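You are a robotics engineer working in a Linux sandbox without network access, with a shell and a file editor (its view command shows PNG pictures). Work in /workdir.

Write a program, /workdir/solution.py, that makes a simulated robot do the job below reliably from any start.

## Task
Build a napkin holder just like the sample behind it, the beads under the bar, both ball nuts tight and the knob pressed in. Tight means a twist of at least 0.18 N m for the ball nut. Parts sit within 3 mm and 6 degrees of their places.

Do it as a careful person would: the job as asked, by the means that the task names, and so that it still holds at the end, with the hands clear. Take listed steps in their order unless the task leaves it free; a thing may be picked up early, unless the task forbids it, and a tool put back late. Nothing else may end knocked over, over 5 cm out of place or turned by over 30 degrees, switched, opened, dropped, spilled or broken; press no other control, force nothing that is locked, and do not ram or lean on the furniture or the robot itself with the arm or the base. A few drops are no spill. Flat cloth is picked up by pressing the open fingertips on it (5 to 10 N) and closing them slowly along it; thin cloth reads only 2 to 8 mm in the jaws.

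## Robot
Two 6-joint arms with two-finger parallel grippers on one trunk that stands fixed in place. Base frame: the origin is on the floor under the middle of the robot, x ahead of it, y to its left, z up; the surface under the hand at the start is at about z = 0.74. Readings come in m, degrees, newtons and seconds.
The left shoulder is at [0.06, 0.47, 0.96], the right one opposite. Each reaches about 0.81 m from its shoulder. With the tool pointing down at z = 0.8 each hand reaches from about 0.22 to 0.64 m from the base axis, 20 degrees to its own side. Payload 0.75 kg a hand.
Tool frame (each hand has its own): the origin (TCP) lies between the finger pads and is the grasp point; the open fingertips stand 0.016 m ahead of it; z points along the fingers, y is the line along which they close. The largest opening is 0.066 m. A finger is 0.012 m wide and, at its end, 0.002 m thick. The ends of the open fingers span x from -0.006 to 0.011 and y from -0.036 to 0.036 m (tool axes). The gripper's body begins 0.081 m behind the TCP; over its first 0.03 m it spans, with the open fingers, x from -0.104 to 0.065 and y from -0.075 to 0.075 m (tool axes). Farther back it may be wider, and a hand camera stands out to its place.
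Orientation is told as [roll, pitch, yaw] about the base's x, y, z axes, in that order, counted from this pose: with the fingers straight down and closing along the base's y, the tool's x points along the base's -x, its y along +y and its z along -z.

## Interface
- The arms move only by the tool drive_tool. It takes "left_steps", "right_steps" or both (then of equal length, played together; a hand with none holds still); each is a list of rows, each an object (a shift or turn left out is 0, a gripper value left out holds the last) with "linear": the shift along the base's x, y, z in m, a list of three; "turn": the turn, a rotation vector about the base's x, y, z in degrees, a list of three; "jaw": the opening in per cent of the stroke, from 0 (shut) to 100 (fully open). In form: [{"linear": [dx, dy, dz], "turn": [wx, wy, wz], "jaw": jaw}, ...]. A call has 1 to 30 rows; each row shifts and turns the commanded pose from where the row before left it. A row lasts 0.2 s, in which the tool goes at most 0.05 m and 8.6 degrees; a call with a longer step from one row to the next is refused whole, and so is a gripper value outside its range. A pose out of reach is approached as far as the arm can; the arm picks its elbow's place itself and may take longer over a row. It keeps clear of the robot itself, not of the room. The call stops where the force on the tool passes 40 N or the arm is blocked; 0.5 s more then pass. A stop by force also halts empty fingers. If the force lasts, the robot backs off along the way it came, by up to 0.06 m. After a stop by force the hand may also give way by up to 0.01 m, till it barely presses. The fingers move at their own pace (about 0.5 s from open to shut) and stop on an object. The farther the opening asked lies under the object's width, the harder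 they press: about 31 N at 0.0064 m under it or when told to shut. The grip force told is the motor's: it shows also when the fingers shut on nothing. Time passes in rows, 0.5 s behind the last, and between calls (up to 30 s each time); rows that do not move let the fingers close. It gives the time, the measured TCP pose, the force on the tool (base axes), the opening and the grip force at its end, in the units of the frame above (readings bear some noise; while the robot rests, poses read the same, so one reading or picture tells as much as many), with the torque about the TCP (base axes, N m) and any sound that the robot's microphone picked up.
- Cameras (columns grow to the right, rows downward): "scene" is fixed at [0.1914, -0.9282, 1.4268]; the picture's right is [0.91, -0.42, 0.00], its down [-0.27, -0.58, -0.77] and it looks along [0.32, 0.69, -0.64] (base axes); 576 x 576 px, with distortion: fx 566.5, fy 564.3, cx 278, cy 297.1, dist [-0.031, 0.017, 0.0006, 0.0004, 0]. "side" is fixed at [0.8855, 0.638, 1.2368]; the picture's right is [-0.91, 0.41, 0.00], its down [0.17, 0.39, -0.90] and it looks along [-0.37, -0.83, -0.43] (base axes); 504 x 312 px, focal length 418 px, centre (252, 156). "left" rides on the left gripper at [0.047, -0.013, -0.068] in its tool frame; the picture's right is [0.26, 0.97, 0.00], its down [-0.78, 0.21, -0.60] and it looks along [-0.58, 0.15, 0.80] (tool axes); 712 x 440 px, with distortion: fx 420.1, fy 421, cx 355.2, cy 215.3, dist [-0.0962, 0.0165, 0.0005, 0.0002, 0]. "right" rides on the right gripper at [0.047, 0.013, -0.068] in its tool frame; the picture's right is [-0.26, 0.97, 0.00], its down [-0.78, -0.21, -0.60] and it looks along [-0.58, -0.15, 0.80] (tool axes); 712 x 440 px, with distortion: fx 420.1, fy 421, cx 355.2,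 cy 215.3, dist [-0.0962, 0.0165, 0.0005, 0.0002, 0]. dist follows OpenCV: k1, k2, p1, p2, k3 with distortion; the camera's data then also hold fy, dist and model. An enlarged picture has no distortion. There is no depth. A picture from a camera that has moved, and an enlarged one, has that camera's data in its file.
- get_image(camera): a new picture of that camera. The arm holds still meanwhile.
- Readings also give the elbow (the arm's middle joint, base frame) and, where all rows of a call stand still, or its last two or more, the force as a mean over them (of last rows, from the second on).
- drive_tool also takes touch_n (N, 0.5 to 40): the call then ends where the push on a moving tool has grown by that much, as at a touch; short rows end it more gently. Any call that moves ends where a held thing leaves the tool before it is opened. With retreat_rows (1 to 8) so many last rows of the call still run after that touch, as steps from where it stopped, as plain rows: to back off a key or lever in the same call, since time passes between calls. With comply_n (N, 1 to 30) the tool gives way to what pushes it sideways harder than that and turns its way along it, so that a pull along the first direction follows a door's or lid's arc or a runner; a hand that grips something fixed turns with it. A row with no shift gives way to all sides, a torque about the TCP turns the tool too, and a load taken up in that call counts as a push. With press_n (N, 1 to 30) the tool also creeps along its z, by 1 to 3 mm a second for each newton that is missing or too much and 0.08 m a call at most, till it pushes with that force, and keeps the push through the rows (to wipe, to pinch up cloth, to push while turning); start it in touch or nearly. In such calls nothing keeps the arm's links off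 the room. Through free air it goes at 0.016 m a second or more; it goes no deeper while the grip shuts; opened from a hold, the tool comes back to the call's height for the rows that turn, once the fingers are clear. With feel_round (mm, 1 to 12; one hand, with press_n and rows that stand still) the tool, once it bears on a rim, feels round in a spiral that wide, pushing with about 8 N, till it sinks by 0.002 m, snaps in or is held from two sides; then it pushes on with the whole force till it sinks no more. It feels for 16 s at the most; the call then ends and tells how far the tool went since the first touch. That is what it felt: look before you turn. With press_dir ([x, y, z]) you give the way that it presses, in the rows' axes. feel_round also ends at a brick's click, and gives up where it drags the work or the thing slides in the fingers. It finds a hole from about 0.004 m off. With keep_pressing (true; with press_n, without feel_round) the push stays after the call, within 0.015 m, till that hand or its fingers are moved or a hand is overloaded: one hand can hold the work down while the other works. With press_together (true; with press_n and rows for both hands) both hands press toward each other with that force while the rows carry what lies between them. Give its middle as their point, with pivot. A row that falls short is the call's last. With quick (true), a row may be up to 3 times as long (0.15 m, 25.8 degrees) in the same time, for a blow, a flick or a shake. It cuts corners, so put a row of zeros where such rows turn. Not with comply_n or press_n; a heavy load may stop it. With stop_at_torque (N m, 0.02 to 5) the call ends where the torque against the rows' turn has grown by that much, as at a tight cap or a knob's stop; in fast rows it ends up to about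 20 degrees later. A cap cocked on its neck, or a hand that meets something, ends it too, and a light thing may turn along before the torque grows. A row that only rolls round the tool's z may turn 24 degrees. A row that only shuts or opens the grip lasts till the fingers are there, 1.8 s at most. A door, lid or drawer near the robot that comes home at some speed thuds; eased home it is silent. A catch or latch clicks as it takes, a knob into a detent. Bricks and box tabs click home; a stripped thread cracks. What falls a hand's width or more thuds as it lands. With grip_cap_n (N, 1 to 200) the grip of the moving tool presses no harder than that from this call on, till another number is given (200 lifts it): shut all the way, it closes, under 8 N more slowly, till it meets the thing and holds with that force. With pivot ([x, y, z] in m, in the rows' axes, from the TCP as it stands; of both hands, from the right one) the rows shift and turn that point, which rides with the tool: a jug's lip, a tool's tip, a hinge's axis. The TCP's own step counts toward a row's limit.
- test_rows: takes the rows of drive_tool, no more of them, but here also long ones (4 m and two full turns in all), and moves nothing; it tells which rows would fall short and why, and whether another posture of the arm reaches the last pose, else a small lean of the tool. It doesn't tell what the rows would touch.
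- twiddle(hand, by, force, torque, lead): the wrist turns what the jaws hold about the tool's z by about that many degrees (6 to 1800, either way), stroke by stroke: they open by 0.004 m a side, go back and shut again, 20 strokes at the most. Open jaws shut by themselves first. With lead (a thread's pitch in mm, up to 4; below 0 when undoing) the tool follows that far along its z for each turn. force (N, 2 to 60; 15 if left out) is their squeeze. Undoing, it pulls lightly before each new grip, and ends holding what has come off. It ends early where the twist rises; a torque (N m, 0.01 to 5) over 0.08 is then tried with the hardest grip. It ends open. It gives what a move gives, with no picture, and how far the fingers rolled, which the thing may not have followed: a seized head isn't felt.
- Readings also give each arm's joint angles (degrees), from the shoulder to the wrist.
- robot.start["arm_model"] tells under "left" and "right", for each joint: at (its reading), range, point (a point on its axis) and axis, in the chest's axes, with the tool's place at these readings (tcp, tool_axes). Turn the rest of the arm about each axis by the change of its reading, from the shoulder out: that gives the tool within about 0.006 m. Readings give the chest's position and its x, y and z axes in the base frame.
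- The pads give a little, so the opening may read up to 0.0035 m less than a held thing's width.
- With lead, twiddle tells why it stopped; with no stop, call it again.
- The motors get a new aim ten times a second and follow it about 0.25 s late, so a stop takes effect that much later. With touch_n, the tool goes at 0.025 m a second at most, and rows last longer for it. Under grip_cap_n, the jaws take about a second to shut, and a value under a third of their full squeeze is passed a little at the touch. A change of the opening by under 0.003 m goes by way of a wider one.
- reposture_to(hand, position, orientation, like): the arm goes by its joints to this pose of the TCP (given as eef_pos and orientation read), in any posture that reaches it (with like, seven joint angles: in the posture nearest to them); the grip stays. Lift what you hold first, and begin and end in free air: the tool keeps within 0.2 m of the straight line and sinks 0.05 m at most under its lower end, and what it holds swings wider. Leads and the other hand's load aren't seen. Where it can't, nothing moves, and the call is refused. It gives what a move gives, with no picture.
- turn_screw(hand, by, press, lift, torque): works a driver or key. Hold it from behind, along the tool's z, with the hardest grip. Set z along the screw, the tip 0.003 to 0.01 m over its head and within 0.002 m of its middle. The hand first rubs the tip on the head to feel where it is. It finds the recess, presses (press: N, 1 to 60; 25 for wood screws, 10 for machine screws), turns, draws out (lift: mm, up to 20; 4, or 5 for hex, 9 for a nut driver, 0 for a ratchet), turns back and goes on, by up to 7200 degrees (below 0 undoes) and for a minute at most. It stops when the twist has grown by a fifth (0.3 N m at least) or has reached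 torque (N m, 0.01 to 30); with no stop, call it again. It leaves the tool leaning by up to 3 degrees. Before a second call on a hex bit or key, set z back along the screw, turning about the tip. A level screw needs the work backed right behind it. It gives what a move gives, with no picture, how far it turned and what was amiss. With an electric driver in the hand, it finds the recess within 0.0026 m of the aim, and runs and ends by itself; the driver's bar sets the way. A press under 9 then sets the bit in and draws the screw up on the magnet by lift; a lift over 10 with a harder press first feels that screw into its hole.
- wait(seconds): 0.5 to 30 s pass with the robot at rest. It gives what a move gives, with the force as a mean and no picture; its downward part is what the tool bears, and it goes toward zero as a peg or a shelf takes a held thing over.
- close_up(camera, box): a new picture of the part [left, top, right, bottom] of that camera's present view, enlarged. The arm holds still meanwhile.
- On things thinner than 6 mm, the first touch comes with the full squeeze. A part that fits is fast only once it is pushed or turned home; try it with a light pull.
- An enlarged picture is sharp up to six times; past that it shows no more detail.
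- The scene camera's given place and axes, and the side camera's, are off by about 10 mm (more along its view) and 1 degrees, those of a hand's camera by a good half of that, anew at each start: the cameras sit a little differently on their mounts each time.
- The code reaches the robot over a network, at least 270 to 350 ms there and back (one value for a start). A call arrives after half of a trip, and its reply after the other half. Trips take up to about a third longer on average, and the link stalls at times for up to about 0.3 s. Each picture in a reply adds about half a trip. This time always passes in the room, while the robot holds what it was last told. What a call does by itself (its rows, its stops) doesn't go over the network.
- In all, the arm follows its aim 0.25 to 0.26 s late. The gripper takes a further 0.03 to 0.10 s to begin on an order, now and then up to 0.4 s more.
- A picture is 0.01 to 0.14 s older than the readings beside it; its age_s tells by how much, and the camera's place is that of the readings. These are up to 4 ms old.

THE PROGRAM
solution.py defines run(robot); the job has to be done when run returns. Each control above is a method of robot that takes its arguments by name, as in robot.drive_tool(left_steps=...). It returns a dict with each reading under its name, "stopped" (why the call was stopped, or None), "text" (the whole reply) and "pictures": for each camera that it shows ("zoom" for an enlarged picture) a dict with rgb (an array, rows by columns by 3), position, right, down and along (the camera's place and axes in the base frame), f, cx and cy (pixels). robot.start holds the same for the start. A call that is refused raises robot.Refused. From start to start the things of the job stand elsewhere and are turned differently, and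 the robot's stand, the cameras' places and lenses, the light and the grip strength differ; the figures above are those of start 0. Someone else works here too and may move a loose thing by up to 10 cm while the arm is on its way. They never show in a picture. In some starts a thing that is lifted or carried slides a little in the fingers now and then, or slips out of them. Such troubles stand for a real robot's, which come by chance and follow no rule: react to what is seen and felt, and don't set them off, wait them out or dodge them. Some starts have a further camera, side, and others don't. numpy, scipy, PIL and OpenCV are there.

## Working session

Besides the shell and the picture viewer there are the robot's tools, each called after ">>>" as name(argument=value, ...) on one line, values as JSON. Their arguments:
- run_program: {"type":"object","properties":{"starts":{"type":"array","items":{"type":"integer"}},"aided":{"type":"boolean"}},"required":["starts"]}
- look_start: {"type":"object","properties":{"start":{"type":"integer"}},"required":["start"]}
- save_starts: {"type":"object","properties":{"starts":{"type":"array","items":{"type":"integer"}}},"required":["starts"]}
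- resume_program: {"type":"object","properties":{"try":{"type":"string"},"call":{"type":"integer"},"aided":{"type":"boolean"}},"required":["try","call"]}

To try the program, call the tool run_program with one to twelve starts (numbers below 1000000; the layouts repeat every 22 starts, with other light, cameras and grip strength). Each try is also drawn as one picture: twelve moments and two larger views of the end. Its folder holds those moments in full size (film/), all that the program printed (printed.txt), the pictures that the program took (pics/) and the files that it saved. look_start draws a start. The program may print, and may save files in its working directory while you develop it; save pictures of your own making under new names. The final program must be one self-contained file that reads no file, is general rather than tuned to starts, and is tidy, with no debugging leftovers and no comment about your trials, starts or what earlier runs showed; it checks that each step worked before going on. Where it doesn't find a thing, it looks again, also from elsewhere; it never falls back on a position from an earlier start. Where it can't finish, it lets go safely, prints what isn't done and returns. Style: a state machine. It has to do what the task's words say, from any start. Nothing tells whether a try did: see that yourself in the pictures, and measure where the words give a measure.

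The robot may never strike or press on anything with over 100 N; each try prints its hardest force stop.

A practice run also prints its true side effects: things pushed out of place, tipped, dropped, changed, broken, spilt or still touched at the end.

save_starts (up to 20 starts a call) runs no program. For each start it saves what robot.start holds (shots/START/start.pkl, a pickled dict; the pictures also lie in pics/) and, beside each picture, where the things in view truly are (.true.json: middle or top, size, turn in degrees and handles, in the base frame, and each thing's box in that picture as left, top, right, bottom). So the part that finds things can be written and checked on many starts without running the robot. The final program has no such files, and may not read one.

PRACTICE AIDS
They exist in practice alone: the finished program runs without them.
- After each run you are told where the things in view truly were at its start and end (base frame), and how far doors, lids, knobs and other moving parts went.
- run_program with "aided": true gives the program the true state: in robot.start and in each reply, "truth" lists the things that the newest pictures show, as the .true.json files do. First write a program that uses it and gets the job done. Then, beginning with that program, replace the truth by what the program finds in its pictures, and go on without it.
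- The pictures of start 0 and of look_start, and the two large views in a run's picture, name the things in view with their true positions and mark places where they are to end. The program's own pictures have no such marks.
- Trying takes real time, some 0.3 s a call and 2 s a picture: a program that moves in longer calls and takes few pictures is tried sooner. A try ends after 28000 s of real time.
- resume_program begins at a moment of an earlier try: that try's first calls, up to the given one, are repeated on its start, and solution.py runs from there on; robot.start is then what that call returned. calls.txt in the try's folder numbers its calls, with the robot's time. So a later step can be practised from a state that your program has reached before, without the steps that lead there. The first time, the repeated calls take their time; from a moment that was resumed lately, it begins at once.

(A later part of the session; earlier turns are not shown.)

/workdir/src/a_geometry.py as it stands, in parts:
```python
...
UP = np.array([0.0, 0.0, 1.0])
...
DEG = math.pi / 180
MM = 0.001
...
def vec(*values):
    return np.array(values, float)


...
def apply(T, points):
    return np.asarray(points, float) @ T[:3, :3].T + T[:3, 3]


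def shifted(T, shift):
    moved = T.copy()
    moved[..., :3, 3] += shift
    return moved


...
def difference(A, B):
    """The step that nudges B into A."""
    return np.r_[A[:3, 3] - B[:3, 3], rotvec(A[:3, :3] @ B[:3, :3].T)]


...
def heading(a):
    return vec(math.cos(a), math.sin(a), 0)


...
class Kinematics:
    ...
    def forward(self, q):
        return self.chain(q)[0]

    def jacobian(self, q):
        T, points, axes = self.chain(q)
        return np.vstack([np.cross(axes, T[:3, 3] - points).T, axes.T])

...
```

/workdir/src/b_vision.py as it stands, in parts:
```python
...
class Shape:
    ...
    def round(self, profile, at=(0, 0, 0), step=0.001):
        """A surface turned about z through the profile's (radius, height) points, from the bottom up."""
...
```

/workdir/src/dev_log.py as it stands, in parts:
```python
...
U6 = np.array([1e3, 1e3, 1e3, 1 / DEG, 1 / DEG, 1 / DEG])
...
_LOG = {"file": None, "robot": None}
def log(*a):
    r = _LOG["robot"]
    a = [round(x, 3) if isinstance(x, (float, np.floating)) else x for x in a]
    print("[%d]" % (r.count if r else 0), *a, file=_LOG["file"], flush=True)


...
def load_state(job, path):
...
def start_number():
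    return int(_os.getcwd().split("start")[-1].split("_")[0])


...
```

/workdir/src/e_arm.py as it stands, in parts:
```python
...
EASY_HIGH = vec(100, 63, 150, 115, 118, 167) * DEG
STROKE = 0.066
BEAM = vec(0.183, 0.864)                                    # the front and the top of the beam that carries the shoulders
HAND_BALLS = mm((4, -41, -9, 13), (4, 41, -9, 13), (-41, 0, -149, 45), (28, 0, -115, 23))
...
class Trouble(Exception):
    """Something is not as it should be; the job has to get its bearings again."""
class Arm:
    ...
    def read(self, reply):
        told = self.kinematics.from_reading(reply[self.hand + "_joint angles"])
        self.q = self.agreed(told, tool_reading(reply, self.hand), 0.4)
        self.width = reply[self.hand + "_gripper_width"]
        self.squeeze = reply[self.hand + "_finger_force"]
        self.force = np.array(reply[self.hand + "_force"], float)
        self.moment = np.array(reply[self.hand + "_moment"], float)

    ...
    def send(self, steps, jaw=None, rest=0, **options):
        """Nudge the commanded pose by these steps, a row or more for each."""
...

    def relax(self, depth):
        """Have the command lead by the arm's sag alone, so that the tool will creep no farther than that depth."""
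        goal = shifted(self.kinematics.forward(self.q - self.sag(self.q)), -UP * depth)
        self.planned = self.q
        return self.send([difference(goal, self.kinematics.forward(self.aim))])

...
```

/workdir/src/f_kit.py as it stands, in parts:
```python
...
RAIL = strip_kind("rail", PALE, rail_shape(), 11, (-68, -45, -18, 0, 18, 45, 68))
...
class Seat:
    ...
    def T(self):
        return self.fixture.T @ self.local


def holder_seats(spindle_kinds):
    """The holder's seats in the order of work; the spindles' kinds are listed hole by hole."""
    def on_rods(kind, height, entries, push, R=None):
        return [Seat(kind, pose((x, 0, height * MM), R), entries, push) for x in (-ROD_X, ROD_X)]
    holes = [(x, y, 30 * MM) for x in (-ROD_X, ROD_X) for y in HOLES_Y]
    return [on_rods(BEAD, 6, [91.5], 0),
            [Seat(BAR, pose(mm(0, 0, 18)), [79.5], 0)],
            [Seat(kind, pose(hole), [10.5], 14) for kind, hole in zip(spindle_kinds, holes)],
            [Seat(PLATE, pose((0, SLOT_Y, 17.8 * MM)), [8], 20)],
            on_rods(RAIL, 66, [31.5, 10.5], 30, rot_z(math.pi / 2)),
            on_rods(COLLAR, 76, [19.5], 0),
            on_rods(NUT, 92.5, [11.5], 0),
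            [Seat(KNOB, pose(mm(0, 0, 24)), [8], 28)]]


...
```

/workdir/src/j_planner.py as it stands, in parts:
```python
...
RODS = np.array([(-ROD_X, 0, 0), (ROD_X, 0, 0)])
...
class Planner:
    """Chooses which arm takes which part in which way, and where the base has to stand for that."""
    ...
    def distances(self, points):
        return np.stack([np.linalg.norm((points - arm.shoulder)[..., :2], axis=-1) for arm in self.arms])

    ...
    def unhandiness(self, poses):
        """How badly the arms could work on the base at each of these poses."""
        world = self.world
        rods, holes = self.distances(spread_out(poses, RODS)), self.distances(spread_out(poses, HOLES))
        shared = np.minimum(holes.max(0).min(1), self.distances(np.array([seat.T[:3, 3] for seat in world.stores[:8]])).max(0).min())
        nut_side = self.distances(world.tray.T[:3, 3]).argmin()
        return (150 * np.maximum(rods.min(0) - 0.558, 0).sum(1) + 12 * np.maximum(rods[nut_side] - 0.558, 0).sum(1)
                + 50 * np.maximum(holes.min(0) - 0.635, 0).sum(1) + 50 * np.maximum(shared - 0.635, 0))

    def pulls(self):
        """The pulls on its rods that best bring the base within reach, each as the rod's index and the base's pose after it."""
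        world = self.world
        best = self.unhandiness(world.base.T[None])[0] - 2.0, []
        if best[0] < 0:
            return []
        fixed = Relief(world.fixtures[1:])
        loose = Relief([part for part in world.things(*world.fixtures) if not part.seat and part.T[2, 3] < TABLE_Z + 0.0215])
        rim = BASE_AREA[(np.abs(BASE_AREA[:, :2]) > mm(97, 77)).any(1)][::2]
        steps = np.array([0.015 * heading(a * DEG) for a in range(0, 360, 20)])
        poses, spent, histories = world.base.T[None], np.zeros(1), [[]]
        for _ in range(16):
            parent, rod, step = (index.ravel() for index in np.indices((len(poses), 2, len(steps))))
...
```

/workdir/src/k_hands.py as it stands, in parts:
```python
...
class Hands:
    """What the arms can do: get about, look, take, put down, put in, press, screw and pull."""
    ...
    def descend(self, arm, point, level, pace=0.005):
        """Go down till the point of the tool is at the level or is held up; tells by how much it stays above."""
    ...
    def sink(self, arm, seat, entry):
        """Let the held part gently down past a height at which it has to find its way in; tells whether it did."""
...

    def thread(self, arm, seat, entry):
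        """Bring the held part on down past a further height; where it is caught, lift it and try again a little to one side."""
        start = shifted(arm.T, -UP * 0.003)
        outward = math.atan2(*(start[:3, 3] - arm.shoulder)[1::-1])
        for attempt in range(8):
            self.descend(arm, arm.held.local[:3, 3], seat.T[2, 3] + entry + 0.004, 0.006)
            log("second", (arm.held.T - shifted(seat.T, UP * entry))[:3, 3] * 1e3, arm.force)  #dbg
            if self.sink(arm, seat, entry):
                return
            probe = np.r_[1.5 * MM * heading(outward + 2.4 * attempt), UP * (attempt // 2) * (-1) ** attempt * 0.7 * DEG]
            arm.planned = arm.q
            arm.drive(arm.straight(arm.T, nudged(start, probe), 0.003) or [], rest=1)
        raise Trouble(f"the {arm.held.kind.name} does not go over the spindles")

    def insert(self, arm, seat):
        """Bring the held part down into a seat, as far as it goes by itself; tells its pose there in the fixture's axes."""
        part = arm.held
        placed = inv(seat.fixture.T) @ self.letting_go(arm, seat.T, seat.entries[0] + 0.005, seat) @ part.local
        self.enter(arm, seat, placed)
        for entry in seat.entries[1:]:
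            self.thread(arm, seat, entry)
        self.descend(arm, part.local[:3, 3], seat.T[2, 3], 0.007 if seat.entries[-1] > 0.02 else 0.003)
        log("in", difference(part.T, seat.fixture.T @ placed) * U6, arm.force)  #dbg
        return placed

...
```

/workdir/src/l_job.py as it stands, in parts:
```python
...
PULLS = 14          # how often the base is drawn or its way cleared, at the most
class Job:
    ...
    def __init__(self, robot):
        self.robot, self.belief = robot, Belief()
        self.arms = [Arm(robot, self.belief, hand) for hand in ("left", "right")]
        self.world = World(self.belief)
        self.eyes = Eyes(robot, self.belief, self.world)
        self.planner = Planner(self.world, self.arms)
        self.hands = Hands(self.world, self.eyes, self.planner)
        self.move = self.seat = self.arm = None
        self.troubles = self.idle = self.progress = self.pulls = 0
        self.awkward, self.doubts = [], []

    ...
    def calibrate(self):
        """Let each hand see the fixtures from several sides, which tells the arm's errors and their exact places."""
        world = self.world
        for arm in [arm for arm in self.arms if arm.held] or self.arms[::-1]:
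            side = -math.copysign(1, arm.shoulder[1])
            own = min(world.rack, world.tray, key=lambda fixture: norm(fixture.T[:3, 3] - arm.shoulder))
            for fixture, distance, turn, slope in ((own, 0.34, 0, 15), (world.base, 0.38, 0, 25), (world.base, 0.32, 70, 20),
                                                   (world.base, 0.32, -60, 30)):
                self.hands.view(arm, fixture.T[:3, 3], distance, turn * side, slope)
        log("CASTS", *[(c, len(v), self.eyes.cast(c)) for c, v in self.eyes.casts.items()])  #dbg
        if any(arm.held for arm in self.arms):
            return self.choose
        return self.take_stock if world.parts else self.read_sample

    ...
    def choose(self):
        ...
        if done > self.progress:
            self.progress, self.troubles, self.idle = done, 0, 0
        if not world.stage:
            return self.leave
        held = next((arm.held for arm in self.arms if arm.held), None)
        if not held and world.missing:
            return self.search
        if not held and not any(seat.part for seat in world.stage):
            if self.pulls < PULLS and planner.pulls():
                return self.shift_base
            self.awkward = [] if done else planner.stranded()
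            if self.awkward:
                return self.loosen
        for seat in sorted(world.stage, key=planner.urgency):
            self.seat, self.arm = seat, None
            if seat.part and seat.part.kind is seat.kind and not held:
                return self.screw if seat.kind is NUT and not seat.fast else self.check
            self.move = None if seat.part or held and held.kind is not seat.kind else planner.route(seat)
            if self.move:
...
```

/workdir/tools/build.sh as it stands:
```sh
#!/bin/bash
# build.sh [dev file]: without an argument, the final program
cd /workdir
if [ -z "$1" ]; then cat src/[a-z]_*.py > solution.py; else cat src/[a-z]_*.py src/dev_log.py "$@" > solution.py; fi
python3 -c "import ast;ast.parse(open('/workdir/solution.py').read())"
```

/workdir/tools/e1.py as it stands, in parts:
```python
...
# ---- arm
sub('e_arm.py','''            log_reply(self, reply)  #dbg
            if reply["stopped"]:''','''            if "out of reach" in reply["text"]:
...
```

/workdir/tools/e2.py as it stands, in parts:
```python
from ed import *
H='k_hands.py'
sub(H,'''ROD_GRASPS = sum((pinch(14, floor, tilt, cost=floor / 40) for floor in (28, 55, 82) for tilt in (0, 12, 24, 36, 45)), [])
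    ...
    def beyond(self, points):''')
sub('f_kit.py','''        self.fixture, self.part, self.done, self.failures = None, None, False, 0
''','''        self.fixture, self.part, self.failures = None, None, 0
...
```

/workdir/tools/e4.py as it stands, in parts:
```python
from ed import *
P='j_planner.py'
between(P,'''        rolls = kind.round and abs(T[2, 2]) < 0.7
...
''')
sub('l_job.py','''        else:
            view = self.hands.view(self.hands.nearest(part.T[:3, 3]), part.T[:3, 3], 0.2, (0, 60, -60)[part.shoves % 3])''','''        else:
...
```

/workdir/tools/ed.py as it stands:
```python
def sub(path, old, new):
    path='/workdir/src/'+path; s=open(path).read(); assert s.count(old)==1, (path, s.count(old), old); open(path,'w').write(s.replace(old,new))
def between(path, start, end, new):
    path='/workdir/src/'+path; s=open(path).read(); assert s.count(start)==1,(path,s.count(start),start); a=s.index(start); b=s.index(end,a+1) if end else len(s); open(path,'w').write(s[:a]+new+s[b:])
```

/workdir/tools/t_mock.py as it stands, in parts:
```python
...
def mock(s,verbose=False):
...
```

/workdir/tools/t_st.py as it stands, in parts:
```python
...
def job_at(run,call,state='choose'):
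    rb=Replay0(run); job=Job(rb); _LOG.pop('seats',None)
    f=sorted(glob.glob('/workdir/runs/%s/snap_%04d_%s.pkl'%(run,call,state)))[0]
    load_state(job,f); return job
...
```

```bash
cd /workdir/tools; cat > /tmp/p5.py <<'EOF'
from ed import *
sub('f_kit.py','[31.5, 10.5], 30','[31.5, 15.5, 10.5], 30')
between('k_hands.py','''    def thread(self''','''    def insert(self''','''    def thread(self, arm, seat, entry):
        """Bring the held part on down past a further height; where it is caught, it is swayed to and fro as it bears."""
        self.descend(arm, arm.held.local[:3, 3], seat.T[2, 3] + entry + 0.005, 0.006)
        for attempt in range(10):
            log("second", (arm.held.T - shifted(seat.T, UP * entry))[:3, 3] * 1e3, arm.force)  #dbg
            if self.sink(arm, seat, entry):
                return
            arm.sway(np.r_[(2 + 0.3 * attempt) * MM * heading(1.2 * attempt), UP * (attempt % 2) * (1 + attempt / 5) * DEG])
        raise Trouble(f"the {arm.held.kind.name} does not go over the spindles")

''')
sub('e_arm.py','''    def relax(self, depth):
''','''    def sway(self, nudge):
        """Nudge the tool one way, the other way and back, by the joints of the wrist, which follow their command closely."""
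        weights = vec(1, 1, 1, 0.03, 0.03, 0.1)
        wrist = np.linalg.lstsq(self.kinematics.jacobian(self.q)[:, 3:] * weights[:, None], nudge * weights, rcond=None)[0]
        commands = [self.kinematics.forward(self.aim + np.r_[0, 0, 0, wrist] * share) for share in SWAY]
        return self.send([difference(b, a) for a, b in zip(commands, commands[1:])])

    def relax(self, depth):
''')
sub('e_arm.py','''STROKE = 0.066
''','''SWAY = np.interp(np.arange(15), (0, 3, 9, 13, 14), (0, 1, -1, 0.3, 0))
STROKE = 0.066
''')
EOF
PYTHONPATH=. python3 /tmp/p5.py; cat > t_rods.py <<'EOF'
from t_st import *
for d in sorted(glob.glob('/workdir/runs/02[678]_start*')):
    run=d.split('/')[-1]; fs=sorted(glob.glob(d+'/snap_*_choose.pkl'))
    if len(fs)<3: continue
    job=job_at(run,int(fs[0].split('snap_')[1][:4])); out=[]
    for f in (fs[0],fs[min(len(fs)-1,16)],fs[-1]):
        _LOG.pop('seats',None) if '_LOG' in globals() else None
        import lib; lib._LOG.pop('seats',None); load_state(job,f); w=job.world; pl=job.planner
        rods=pl.distances(apply(w.base.T,RODS)); ns=pl.distances(w.tray.T[:3,3]).argmin()
        out.append('%.3f (%.1f)'%(rods[ns].max(),pl.unhandiness(w.base.T[None])[0]))
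    txt=open(d+'/out.txt').read()
    print(run,*out,'pulls',txt.count('PULLS'),'railmoves',[l.split()[3][0]+l.split()[5][0] for l in txt.split('\n') if 'MOVE rail' in l],'noroute',txt.count('NO ROUTE rail'))
EOF
python3 t_rods.py
```

```text
026_start0 0.599 (6.9) 0.538 (0.1) 0.508 (0.0) pulls 2 railmoves ['rT', 'lF', 'lF', 'lF', 'rF', 'rT'] noroute 0
026_start10 0.490 (0.0) 0.487 (0.0) 0.463 (0.0) pulls 0 railmoves ['rT', 'rF', 'rT', 'rT'] noroute 0
026_start14 0.580 (3.5) 0.552 (0.0) 0.551 (0.0) pulls 1 railmoves ['rT', 'rT', 'rF', 'rT'] noroute 0
026_start15 0.602 (5.0) 0.559 (0.2) 0.487 (0.0) pulls 1 railmoves ['rT', 'rT'] noroute 0
026_start3 0.617 (10.8) 0.617 (10.9) 0.617 (10.9) pulls 9 railmoves [] noroute 0
026_start4 0.464 (0.0) 0.461 (0.0) 0.461 (0.0) pulls 0 railmoves ['rT', 'rT'] noroute 0
026_start5 0.609 (9.6) 0.558 (0.0) 0.551 (0.0) pulls 1 railmoves ['rT', 'rF', 'rT', 'rF', 'rT', 'rT'] noroute 0
028_start2202 0.588 (4.9) 0.555 (0.0) 0.555 (0.0) pulls 1 railmoves ['rT', 'rT', 'rT'] noroute 0
028_start2203 0.618 (11.2) 0.541 (0.0) 0.527 (0.0) pulls 1 railmoves ['rT', 'rT'] noroute 0
028_start2205 0.611 (10.3) 0.553 (0.1) 0.555 (0.0) pulls 2 railmoves ['rT', 'rT'] noroute 0
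028_start2207 0.548 (0.0) 0.547 (0.0) 0.545 (0.0) pulls 0 railmoves ['rT', 'rT'] noroute 0
028_start2208 0.753 (33.9) 0.646 (1.2) 0.647 (1.4) pulls 5 railmoves ['rT'] noroute 7
028_start2212 0.648 (8.4) 0.657 (1.2) 0.657 (1.2) pulls 1 railmoves ['rT', 'rF', 'rT'] noroute 11
028_start2213 0.731 (51.2) 0.553 (0.0) 0.551 (0.0) pulls 3 railmoves ['rT', 'rT'] noroute 0
028_start2214 0.579 (3.3) 0.551 (0.0) 0.548 (0.0) pulls 1 railmoves ['rT', 'rT'] noroute 0
028_start2215 0.599 (3.8) 0.561 (0.6) 0.561 (0.5) pulls 1 railmoves ['rT', 'rT'] noroute 0
028_start2217 0.631 (14.0) 0.551 (0.0) 0.550 (0.0) pulls 1 railmoves [] noroute 0
028_start2219 0.611 (8.9) 0.553 (0.0) 0.552 (0.0) pulls 1 railmoves ['rT', 'rT'] noroute 0
```

```bash
cd /workdir/tools; cat > /tmp/p6.py <<'EOF'
from ed import *
sub('j_planner.py','''                + 50 * np.maximum(holes.min(0) - 0.635, 0).sum(1) + 50''','''                + 100 * np.maximum(rods[nut_side] - 0.62, 0).sum(1)
                + 50 * np.maximum(holes.min(0) - 0.635, 0).sum(1) + 50''')
sub('j_planner.py','''    def pulls(self):
        """The pulls on its rods that best bring the base within reach, each as the rod's index and the base's pose after it."""
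        world = self.world
        best = self.unhandiness(world.base.T[None])[0] - 2.0, []
''','''    def pulls(self, gain):
        """The pulls on its rods that best bring the base within reach, each as the rod's index and the base's pose after it.

        There are none unless they gain that much."""
        world = self.world
        best = self.unhandiness(world.base.T[None])[0] - gain, []
''')
sub('l_job.py','''            if self.pulls < PULLS and planner.pulls():
                return self.shift_base
            self.awkward = []''','''            self.way = self.pulls < PULLS and planner.pulls(2.0)
            if self.way:
                return self.shift_base
            self.awkward = []''')
sub('l_job.py','''        if self.pulls < PULLS and planner.pulls():
            return self.shift_base
        self.awkward = [part''','''        self.way = self.pulls < PULLS and planner.pulls(0.2)
        if self.way:
            return self.shift_base
        self.awkward = [part''')
sub('l_job.py','''        world = self.world
        pulls = self.planner.pulls()
''','''        world, pulls = self.world, self.way
''')
sub('l_job.py','self.move = self.seat = self.arm = None','self.move = self.seat = self.arm = self.way = None')
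EOF
PYTHONPATH=. python3 /tmp/p6.py; cat > t_pl.py <<'EOF'
from t_st import *
for run in sys.argv[1:]:
    fs=sorted(glob.glob('/workdir/runs/%s/snap_*_choose.pkl'%run))
    job=job_at(run,int(fs[0].split('snap_')[1][:4])); w=job.world; pl=job.planner
    p=pl.pulls(2.0); T=p[-1][1] if p else w.base.T
    print(run,[int(r) for r,_ in p],difference(T,w.base.T)*U6,pl.distances(apply(T,RODS)).ravel(),pl.unhandiness(T[None]))
EOF
python3 t_pl.py 028_start2208 028_start2212 028_start2213; cat t_mock.py | head -60; for l in 11 12 13 21; do python3 t_mock.py $l 2>&1 >/dev/null | tail -2 | cut -c1-300; done
```

```text
028_start2208 [1, 1, 1, 0, 0, 0, 0, 0, 0, 0, 0] [-102.97  -49.12    0.      0.      0.     17.78] [0.56 0.71 0.63 0.55] [2.46]
028_start2212 [1, 1, 1, 1, 1, 1, 1, 1] [-27.13 -69.98   0.     0.     0.     9.04] [0.76 0.63 0.46 0.57] [1.87]
028_start2213 [1, 1, 1, 1, 1, 0, 0, 0, 0, 0, 0, 0, 0] [-139.06  -95.59    0.      0.      0.     -7.16] [0.74 0.66 0.56 0.44] [0.]
# runs the job on a perfect robot without pictures: finds slips of the pen, unreachable poses and missing routes
from t_plan import *
import types,io
from lib import _LOG
class Mock:
    class Refused(Exception): pass
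    def __init__(s,start):
        s.start=start; start=dict(start); start.update({h+k:np.zeros(3) for h in('left','right') for k in('_force','_moment')}); s.last=dict(start); s.t=0; s.count=0; s.job=None; s.cmd={}; s.q={}; s.w={'left':.066,'right':.066}
    def note(s,*a): pass
    def drive_tool(s,left_steps=None,right_steps=None,**kw):
        h='left' if left_steps else 'right'; rows=left_steps or right_steps; arm=s.job.arms[h=='right']; K=arm.kinematics
        assert 1<=len(rows)<=30
        T=s.cmd.setdefault(h,s.cmd0[h])
        for r in rows:
            st=np.r_[r.get('linear',[0,0,0]),np.array(r.get('turn',[0,0,0]))*DEG]
            assert norm(st[:3])<=.05 and (norm(st[3:])<=8.6*DEG or (norm(st[:3])==0 and norm(st[3:])<=24*DEG)),st
            T=nudged(T,st)
            aim=K.inverse(T)
            if np.isnan(aim).any(): print('OUT OF REACH',s.count)
            else:
                q=s.q.setdefault(h,arm.q); free=aim+arm.sag(q); q=s.q[h]=np.clip(q,free-DEAD_BAND,free+DEAD_BAND)
            if 'jaw' in r:
                w=r['jaw']/100*.066
                if w==0: w=s.object(arm)
                s.w[h]=w
        s.cmd[h]=T; q=s.q[h]
        s.t+=len(rows)*.2+.9; s.count+=1; _LOG['t']=s.t
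        Tq=K.forward(q); a=np.zeros(7); a[[0,1,3,4,5,6]]=q/DEG*K.signs
        s.last.update({h+'_joint angles':a,h+'_eef_pos':Tq[:3,3],h+'_orientation':Rotation.from_matrix(Tq[:3,:3]@TOOL_DOWN).as_euler('xyz',degrees=True),h+'_gripper_width':s.w[h],'stopped':None,'time':s.t})
        return {k:v for k,v in s.last.items() if k.startswith(('left','right','stopped','time'))}|{'text':'snap'}
    def object(s,arm):
        import inspect
        names=[f.function for f in inspect.stack(0)]
        return .005 if 'pull' in names else 0 if 'poke' in names or 'drag' in names else .023 if 'stroke' in names or 'wrench' in names else (arm.held.grasp.width if arm.held else s.job.move.grasp.width)-.0015
def mock(s,verbose=False):
    rb=Mock(Replay(f'014_start{s}').start); job=Job(rb); rb.job=job; W=job.world; B=job.belief; E=job.eyes
    rb.cmd0={a.hand:a.kinematics.forward(a.aim) for a in job.arms}
    B.mean,B.covariance,B.slots,parts=pickle.load(open(f'/workdir/exp/world{s}.pkl','rb'))
    W.lay_out([DARK_SPINDLE,PALE_SPINDLE,PALE_SPINDLE,DARK_SPINDLE]*2)
    for p,(T,i) in zip(W.parts,parts): p.move(T,None if i is None else W.stores[i])
    def look(arm): rb.t+=.8; return types.SimpleNamespace(marks=W.fixtures,missed=[])
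    def refind(v,p,r):
        if p.seat: p.move(pose(p.seat.T[:3,3],p.T[:3,:3]),p.seat)
        return True
    E.look=look; E.refind=refind; E.check_hold=lambda v,a:True; E.find_parts=lambda *a:None; E.scene_views=lambda *a:None
    def inspect_(v,seat,least=0): seat.part.move(pose(seat.T[:3,3],seat.part.T[:3,:3]),seat); return True
    E.inspect=inspect_; E.confirm=lambda *a:True; E.align=lambda *a:None
    job.hands.stroke=lambda *a:True; job.hands.wrench=lambda *a:.25; job.hands.push=lambda arm,seat:setattr(seat,'fast',True)
    def follow(arm,seat): seat.part.move(pose(seat.T[:3,3]),seat); return True
    E.follow_nut=follow
    _LOG['file']=f=io.StringIO(); _LOG['robot']=rb
    globals()['note_state']=lambda job,state:log('STATE',state.__name__)
    import lib; lib.note_state=globals()['note_state']
    t=time.time()
    try: job.run(job.calibrate)
    finally:
        txt=f.getvalue(); open(f'/tmp/mock{s}.txt','w').write(txt)
    print(s,'time %.0f calls %d cpu %.0f'%(rb.t,rb.count,time.time()-t),'moves',txt.count('MOVE'),'pulls',txt.count('PULLS'),list(dict.fromkeys(l.split('] ',1)[1][:60] for l in txt.split('\n') if 'NO ROUTE' in l or 'TROUBLE' in l or 'LOOSEN' in l or 'DRAG' in l)),file=sys.stderr)
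    return job
if __name__=='__main__':
  File "g_world.py", line 182, in screens
AttributeError: 'types.SimpleNamespace' object has no attribute 'T'
  File "g_world.py", line 182, in screens
AttributeError: 'types.SimpleNamespace' object has no attribute 'T'
  File "g_world.py", line 182, in screens
AttributeError: 'types.SimpleNamespace' object has no attribute 'T'
  File "g_world.py", line 182, in screens
AttributeError: 'types.SimpleNamespace' object has no attribute 'T'
```

```bash
cd /workdir/tools; sed -i 's/E.look=look; E.refind=refind;/E.look=look; E.displays=lambda *a:True; E.refind=refind;/' t_mock.py; for l in 11 12 13 21 17 16; do python3 t_mock.py $l 2>&1 >/dev/null | tail -2 | cut -c1-300; done
cat > ../exp/catch.py <<'EOF'

_enter = Hands.enter
_C = {"n": 0}


def enter(self, arm, seat, placed):
    _enter(self, arm, seat, placed)
    if seat.kind is RAIL and _C["n"] < 1 and start_number() % 2 == 0:
        _C["n"] += 1
        a = start_number() * 0.7
        weights = vec(1, 1, 1, 0.03, 0.03, 0.1)
        wrist = np.linalg.lstsq(arm.kinematics.jacobian(arm.q)[:, 3:] * weights[:, None], np.r_[3 * MM * heading(a), 0, 0, 0] * weights, rcond=None)[0]
        arm.send([difference(arm.kinematics.forward(arm.aim + np.r_[0, 0, 0, wrist]), arm.kinematics.forward(arm.aim))], rest=1)
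        log("OFFSET", (arm.held.T - seat.T)[:3, 3] * 1e3, arm.force)
Hands.enter = enter
EOF
cd ..; tools/build.sh exp/catch.py; cp -r src bak/src_029
```

```text
11 time 1016 calls 396 cpu 14 moves 21 pulls 4 []
12 time 1151 calls 448 cpu 29 moves 27 pulls 2 ['LOOSEN collar [ 0.57 -0.04  0.74] [0. 0. 1.] 1.94', 'NO ROUTE ball nut']
13 time 976 calls 380 cpu 11 moves 22 pulls 3 []
21 time 801 calls 329 cpu 7 moves 20 pulls 0 []
17 time 921 calls 367 cpu 9 moves 22 pulls 1 ['LOOSEN collar [0.6  0.12 0.75] [0. 1. 0.] None', 'DRAG left 0.9/5.8 [25.37  9.23  0.  ]']
16 time 847 calls 349 cpu 8 moves 22 pulls 0 []
```

```bash
cd /workdir; grep "MOVE\|PULLS\|NO ROUTE\|LOOSEN\|TROUBLE\|leave" /tmp/mock12.txt | cut -c1-140 | tail -22
```

```text
[143] MOVE pale spindle left 0.5/5.4 False [0.54 0.29 0.79] [ 0.4  -0.02  0.79]
[159] MOVE pale spindle left 0.6/6.6 False [0.61 0.23 0.79] [ 0.49 -0.03  0.79]
[173] MOVE pale spindle right 0.7/0.9 True [ 0.49 -0.03  0.79] [ 0.4  -0.18  0.79]
[188] MOVE pale spindle left 0.6/6.8 False [0.54 0.12 0.79] [ 0.49 -0.03  0.79]
[202] MOVE pale spindle right 0.7/1.1 True [ 0.49 -0.03  0.79] [ 0.46 -0.19  0.79]
[217] MOVE dark spindle left 0.7/7.2 False [0.54 0.23 0.79] [ 0.49 -0.03  0.79]
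[234] MOVE dark spindle left 1.0/8.1 False [0.61 0.12 0.79] [ 0.46 -0.03  0.79]
[248] MOVE dark spindle right 0.8/1.5 True [ 0.46 -0.03  0.79] [ 0.49 -0.19  0.79]
[263] MOVE pale spindle left 0.8/2.9 True [0.61 0.18 0.79] [ 0.46 -0.03  0.79]
[279] MOVE name plate left 6.3/12.2 False [0.68 0.2  0.77] [ 0.38 -0.09  0.77]
[292] MOVE name plate right 0.1/0.7 True [ 0.38 -0.09  0.77] [ 0.5  -0.11  0.78]
[306] MOVE rail right 0.1/0.4 True [ 0.56 -0.47  0.76] [ 0.43 -0.03  0.83]
[323] MOVE rail right 0.1/0.1 True [ 0.5  -0.39  0.76] [ 0.43 -0.19  0.83]
[342] MOVE collar right 0.0/0.6 True [ 0.54 -0.27  0.76] [ 0.43 -0.03  0.84]
[356] MOVE collar left 1.1/9.2 False [0.6  0.36 0.74] [ 0.38 -0.09  0.76]
[368] MOVE collar right 0.0/0.5 True [ 0.38 -0.09  0.76] [ 0.43 -0.19  0.84]
[383] MOVE ball nut right 0.0/0.0 True [ 0.44 -0.27  0.77] [ 0.43 -0.19  0.85]
[403] NO ROUTE ball nut
[403] PULLS [1] [ -1.88 -14.79   0.     0.     0.     0.52]
[412] MOVE ball nut right 0.0/0.6 True [ 0.44 -0.41  0.77] [ 0.43 -0.04  0.85]
[432] MOVE knob right 0.0/0.0 True [ 0.44 -0.34  0.76] [ 0.43 -0.12  0.78]
[447] STATE leave
```

```bash
cd /workdir/tools; python3 - <<'EOF'
from ed import *
sub('j_planner.py','''                + 100 * np.maximum(rods[nut_side] - 0.62, 0).sum(1)
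''','''                + 2 * (rods.min(0) > 0.564).sum(1) + 100 * np.maximum(rods[nut_side] - 0.62, 0).sum(1)
''')
EOF
for l in 11 12 13 3 14 15 18 19 20; do python3 t_mock.py $l 2>&1 >/dev/null | tail -2 | cut -c1-300; done; cd ..; tools/build.sh exp/catch.py; rm -r bak/src_029; cp -r src bak/src_029
```

```text
11 time 1030 calls 400 cpu 11 moves 22 pulls 4 []
12 time 1151 calls 448 cpu 26 moves 27 pulls 2 ['LOOSEN collar [ 0.57 -0.04  0.74] [0. 0. 1.] 1.94', 'NO ROUTE ball nut']
13 time 976 calls 380 cpu 10 moves 22 pulls 3 []
3 time 1050 calls 420 cpu 11 moves 24 pulls 1 ['LOOSEN rail [ 0.32 -0.38  0.75] [ 0. -0.  1.] None', 'DRAG right 0.1/1.0 [-27.58  23.14   0.  ]', 'LOOSEN collar [ 0.55 -0.02  0.75] [-0.  1. -0.] None', 'DRAG right 0.5/20.9 [ -4.69 -26.59   0.  ]', 'LOOSEN collar [ 0.55 -0.04  0.74] [0. 0. 1.] 1.267'
14 time 894 calls 362 cpu 9 moves 21 pulls 2 ['LOOSEN collar [0.57 0.05 0.75] [0. 1. 0.] None', 'NO ROUTE collar', 'DRAG left 0.7/7.4 [25.37  9.23  0.  ]']
15 time 983 calls 382 cpu 10 moves 23 pulls 1 ['LOOSEN collar [0.31 0.25 0.75] [0. 1. 0.] 10.649', 'DRAG left 0.0/2.5 [-27.   0.   0.]']
18 time 873 calls 359 cpu 8 moves 22 pulls 0 []
19 time 963 calls 391 cpu 9 moves 24 pulls 1 ['LOOSEN collar [0.6  0.22 0.74] [-0. -0.  1.] None', 'DRAG left 3.4/5.5 [-27.58  23.14   0.  ]']
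20 time 868 calls 355 cpu 7 moves 22 pulls 0 []
```

```bash
cd /workdir/tools; grep "PULLS\|\] base" /tmp/mock12.txt; cat > /tmp/m.py <<'EOF'
import sys; sys.path.insert(0,'/workdir/tools')
from t_mock import *
import t_mock
P=Planner.pulls
def pulls(self,gain):
    r=P(self,gain); w=self.world
    print(gain,len(r),self.distances(apply(w.base.T,RODS)).ravel().round(3).tolist(),self.unhandiness(w.base.T[None]),r and self.unhandiness(r[-1][1][None]),file=sys.stderr)
    return r
Planner.pulls=pulls
mock(12)
EOF
python3 /tmp/m.py 2>&1 >/dev/null | uniq | head -20
```

```text
[11] PULLS [1, 1, 1, 1, 1, 1] [-28.68 -73.33   0.     0.     0.     8.81]
[19] base [ 1.88 14.79  0.    0.    0.   -0.52]
[403] PULLS [1] [ -1.88 -14.79   0.     0.     0.     0.52]
[412] base [ 0.  0.  0.  0.  0. -0.]
2.0 6 [0.708, 0.6, 0.514, 0.648] [12.94] [3.36]
2.0 0 [0.751, 0.62, 0.464, 0.579] [5.45] []
0.2 1 [0.751, 0.62, 0.464, 0.579] [5.45] [3.36]
2.0 0 [0.763, 0.63, 0.454, 0.566] [3.36] []
12 time 1151 calls 448 cpu 23 moves 27 pulls 2 ['LOOSEN collar [ 0.57 -0.04  0.74] [0. 0. 1.] 1.94', 'NO ROUTE ball nut']
```

```bash
cd /workdir/tools; sed -i 's/planner.pulls(2.0)/planner.pulls(1.2)/' ../src/l_job.py; for l in 11 12 13 14; do python3 t_mock.py $l 2>&1 >/dev/null | tail -2 | cut -c1-300; done; cd ..; tools/build.sh exp/catch.py; rm -r bak/src_029; cp -r src bak/src_029
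```

```text
11 time 1030 calls 400 cpu 11 moves 22 pulls 4 []
12 time 1160 calls 450 cpu 21 moves 27 pulls 2 ['LOOSEN collar [ 0.57 -0.04  0.74] [0. 0. 1.] 1.94']
13 time 976 calls 380 cpu 9 moves 22 pulls 3 []
14 time 894 calls 362 cpu 9 moves 21 pulls 2 ['LOOSEN collar [0.57 0.05 0.75] [0. 1. 0.] None', 'NO ROUTE collar', 'DRAG left 0.7/7.4 [25.37  9.23  0.  ]']
```

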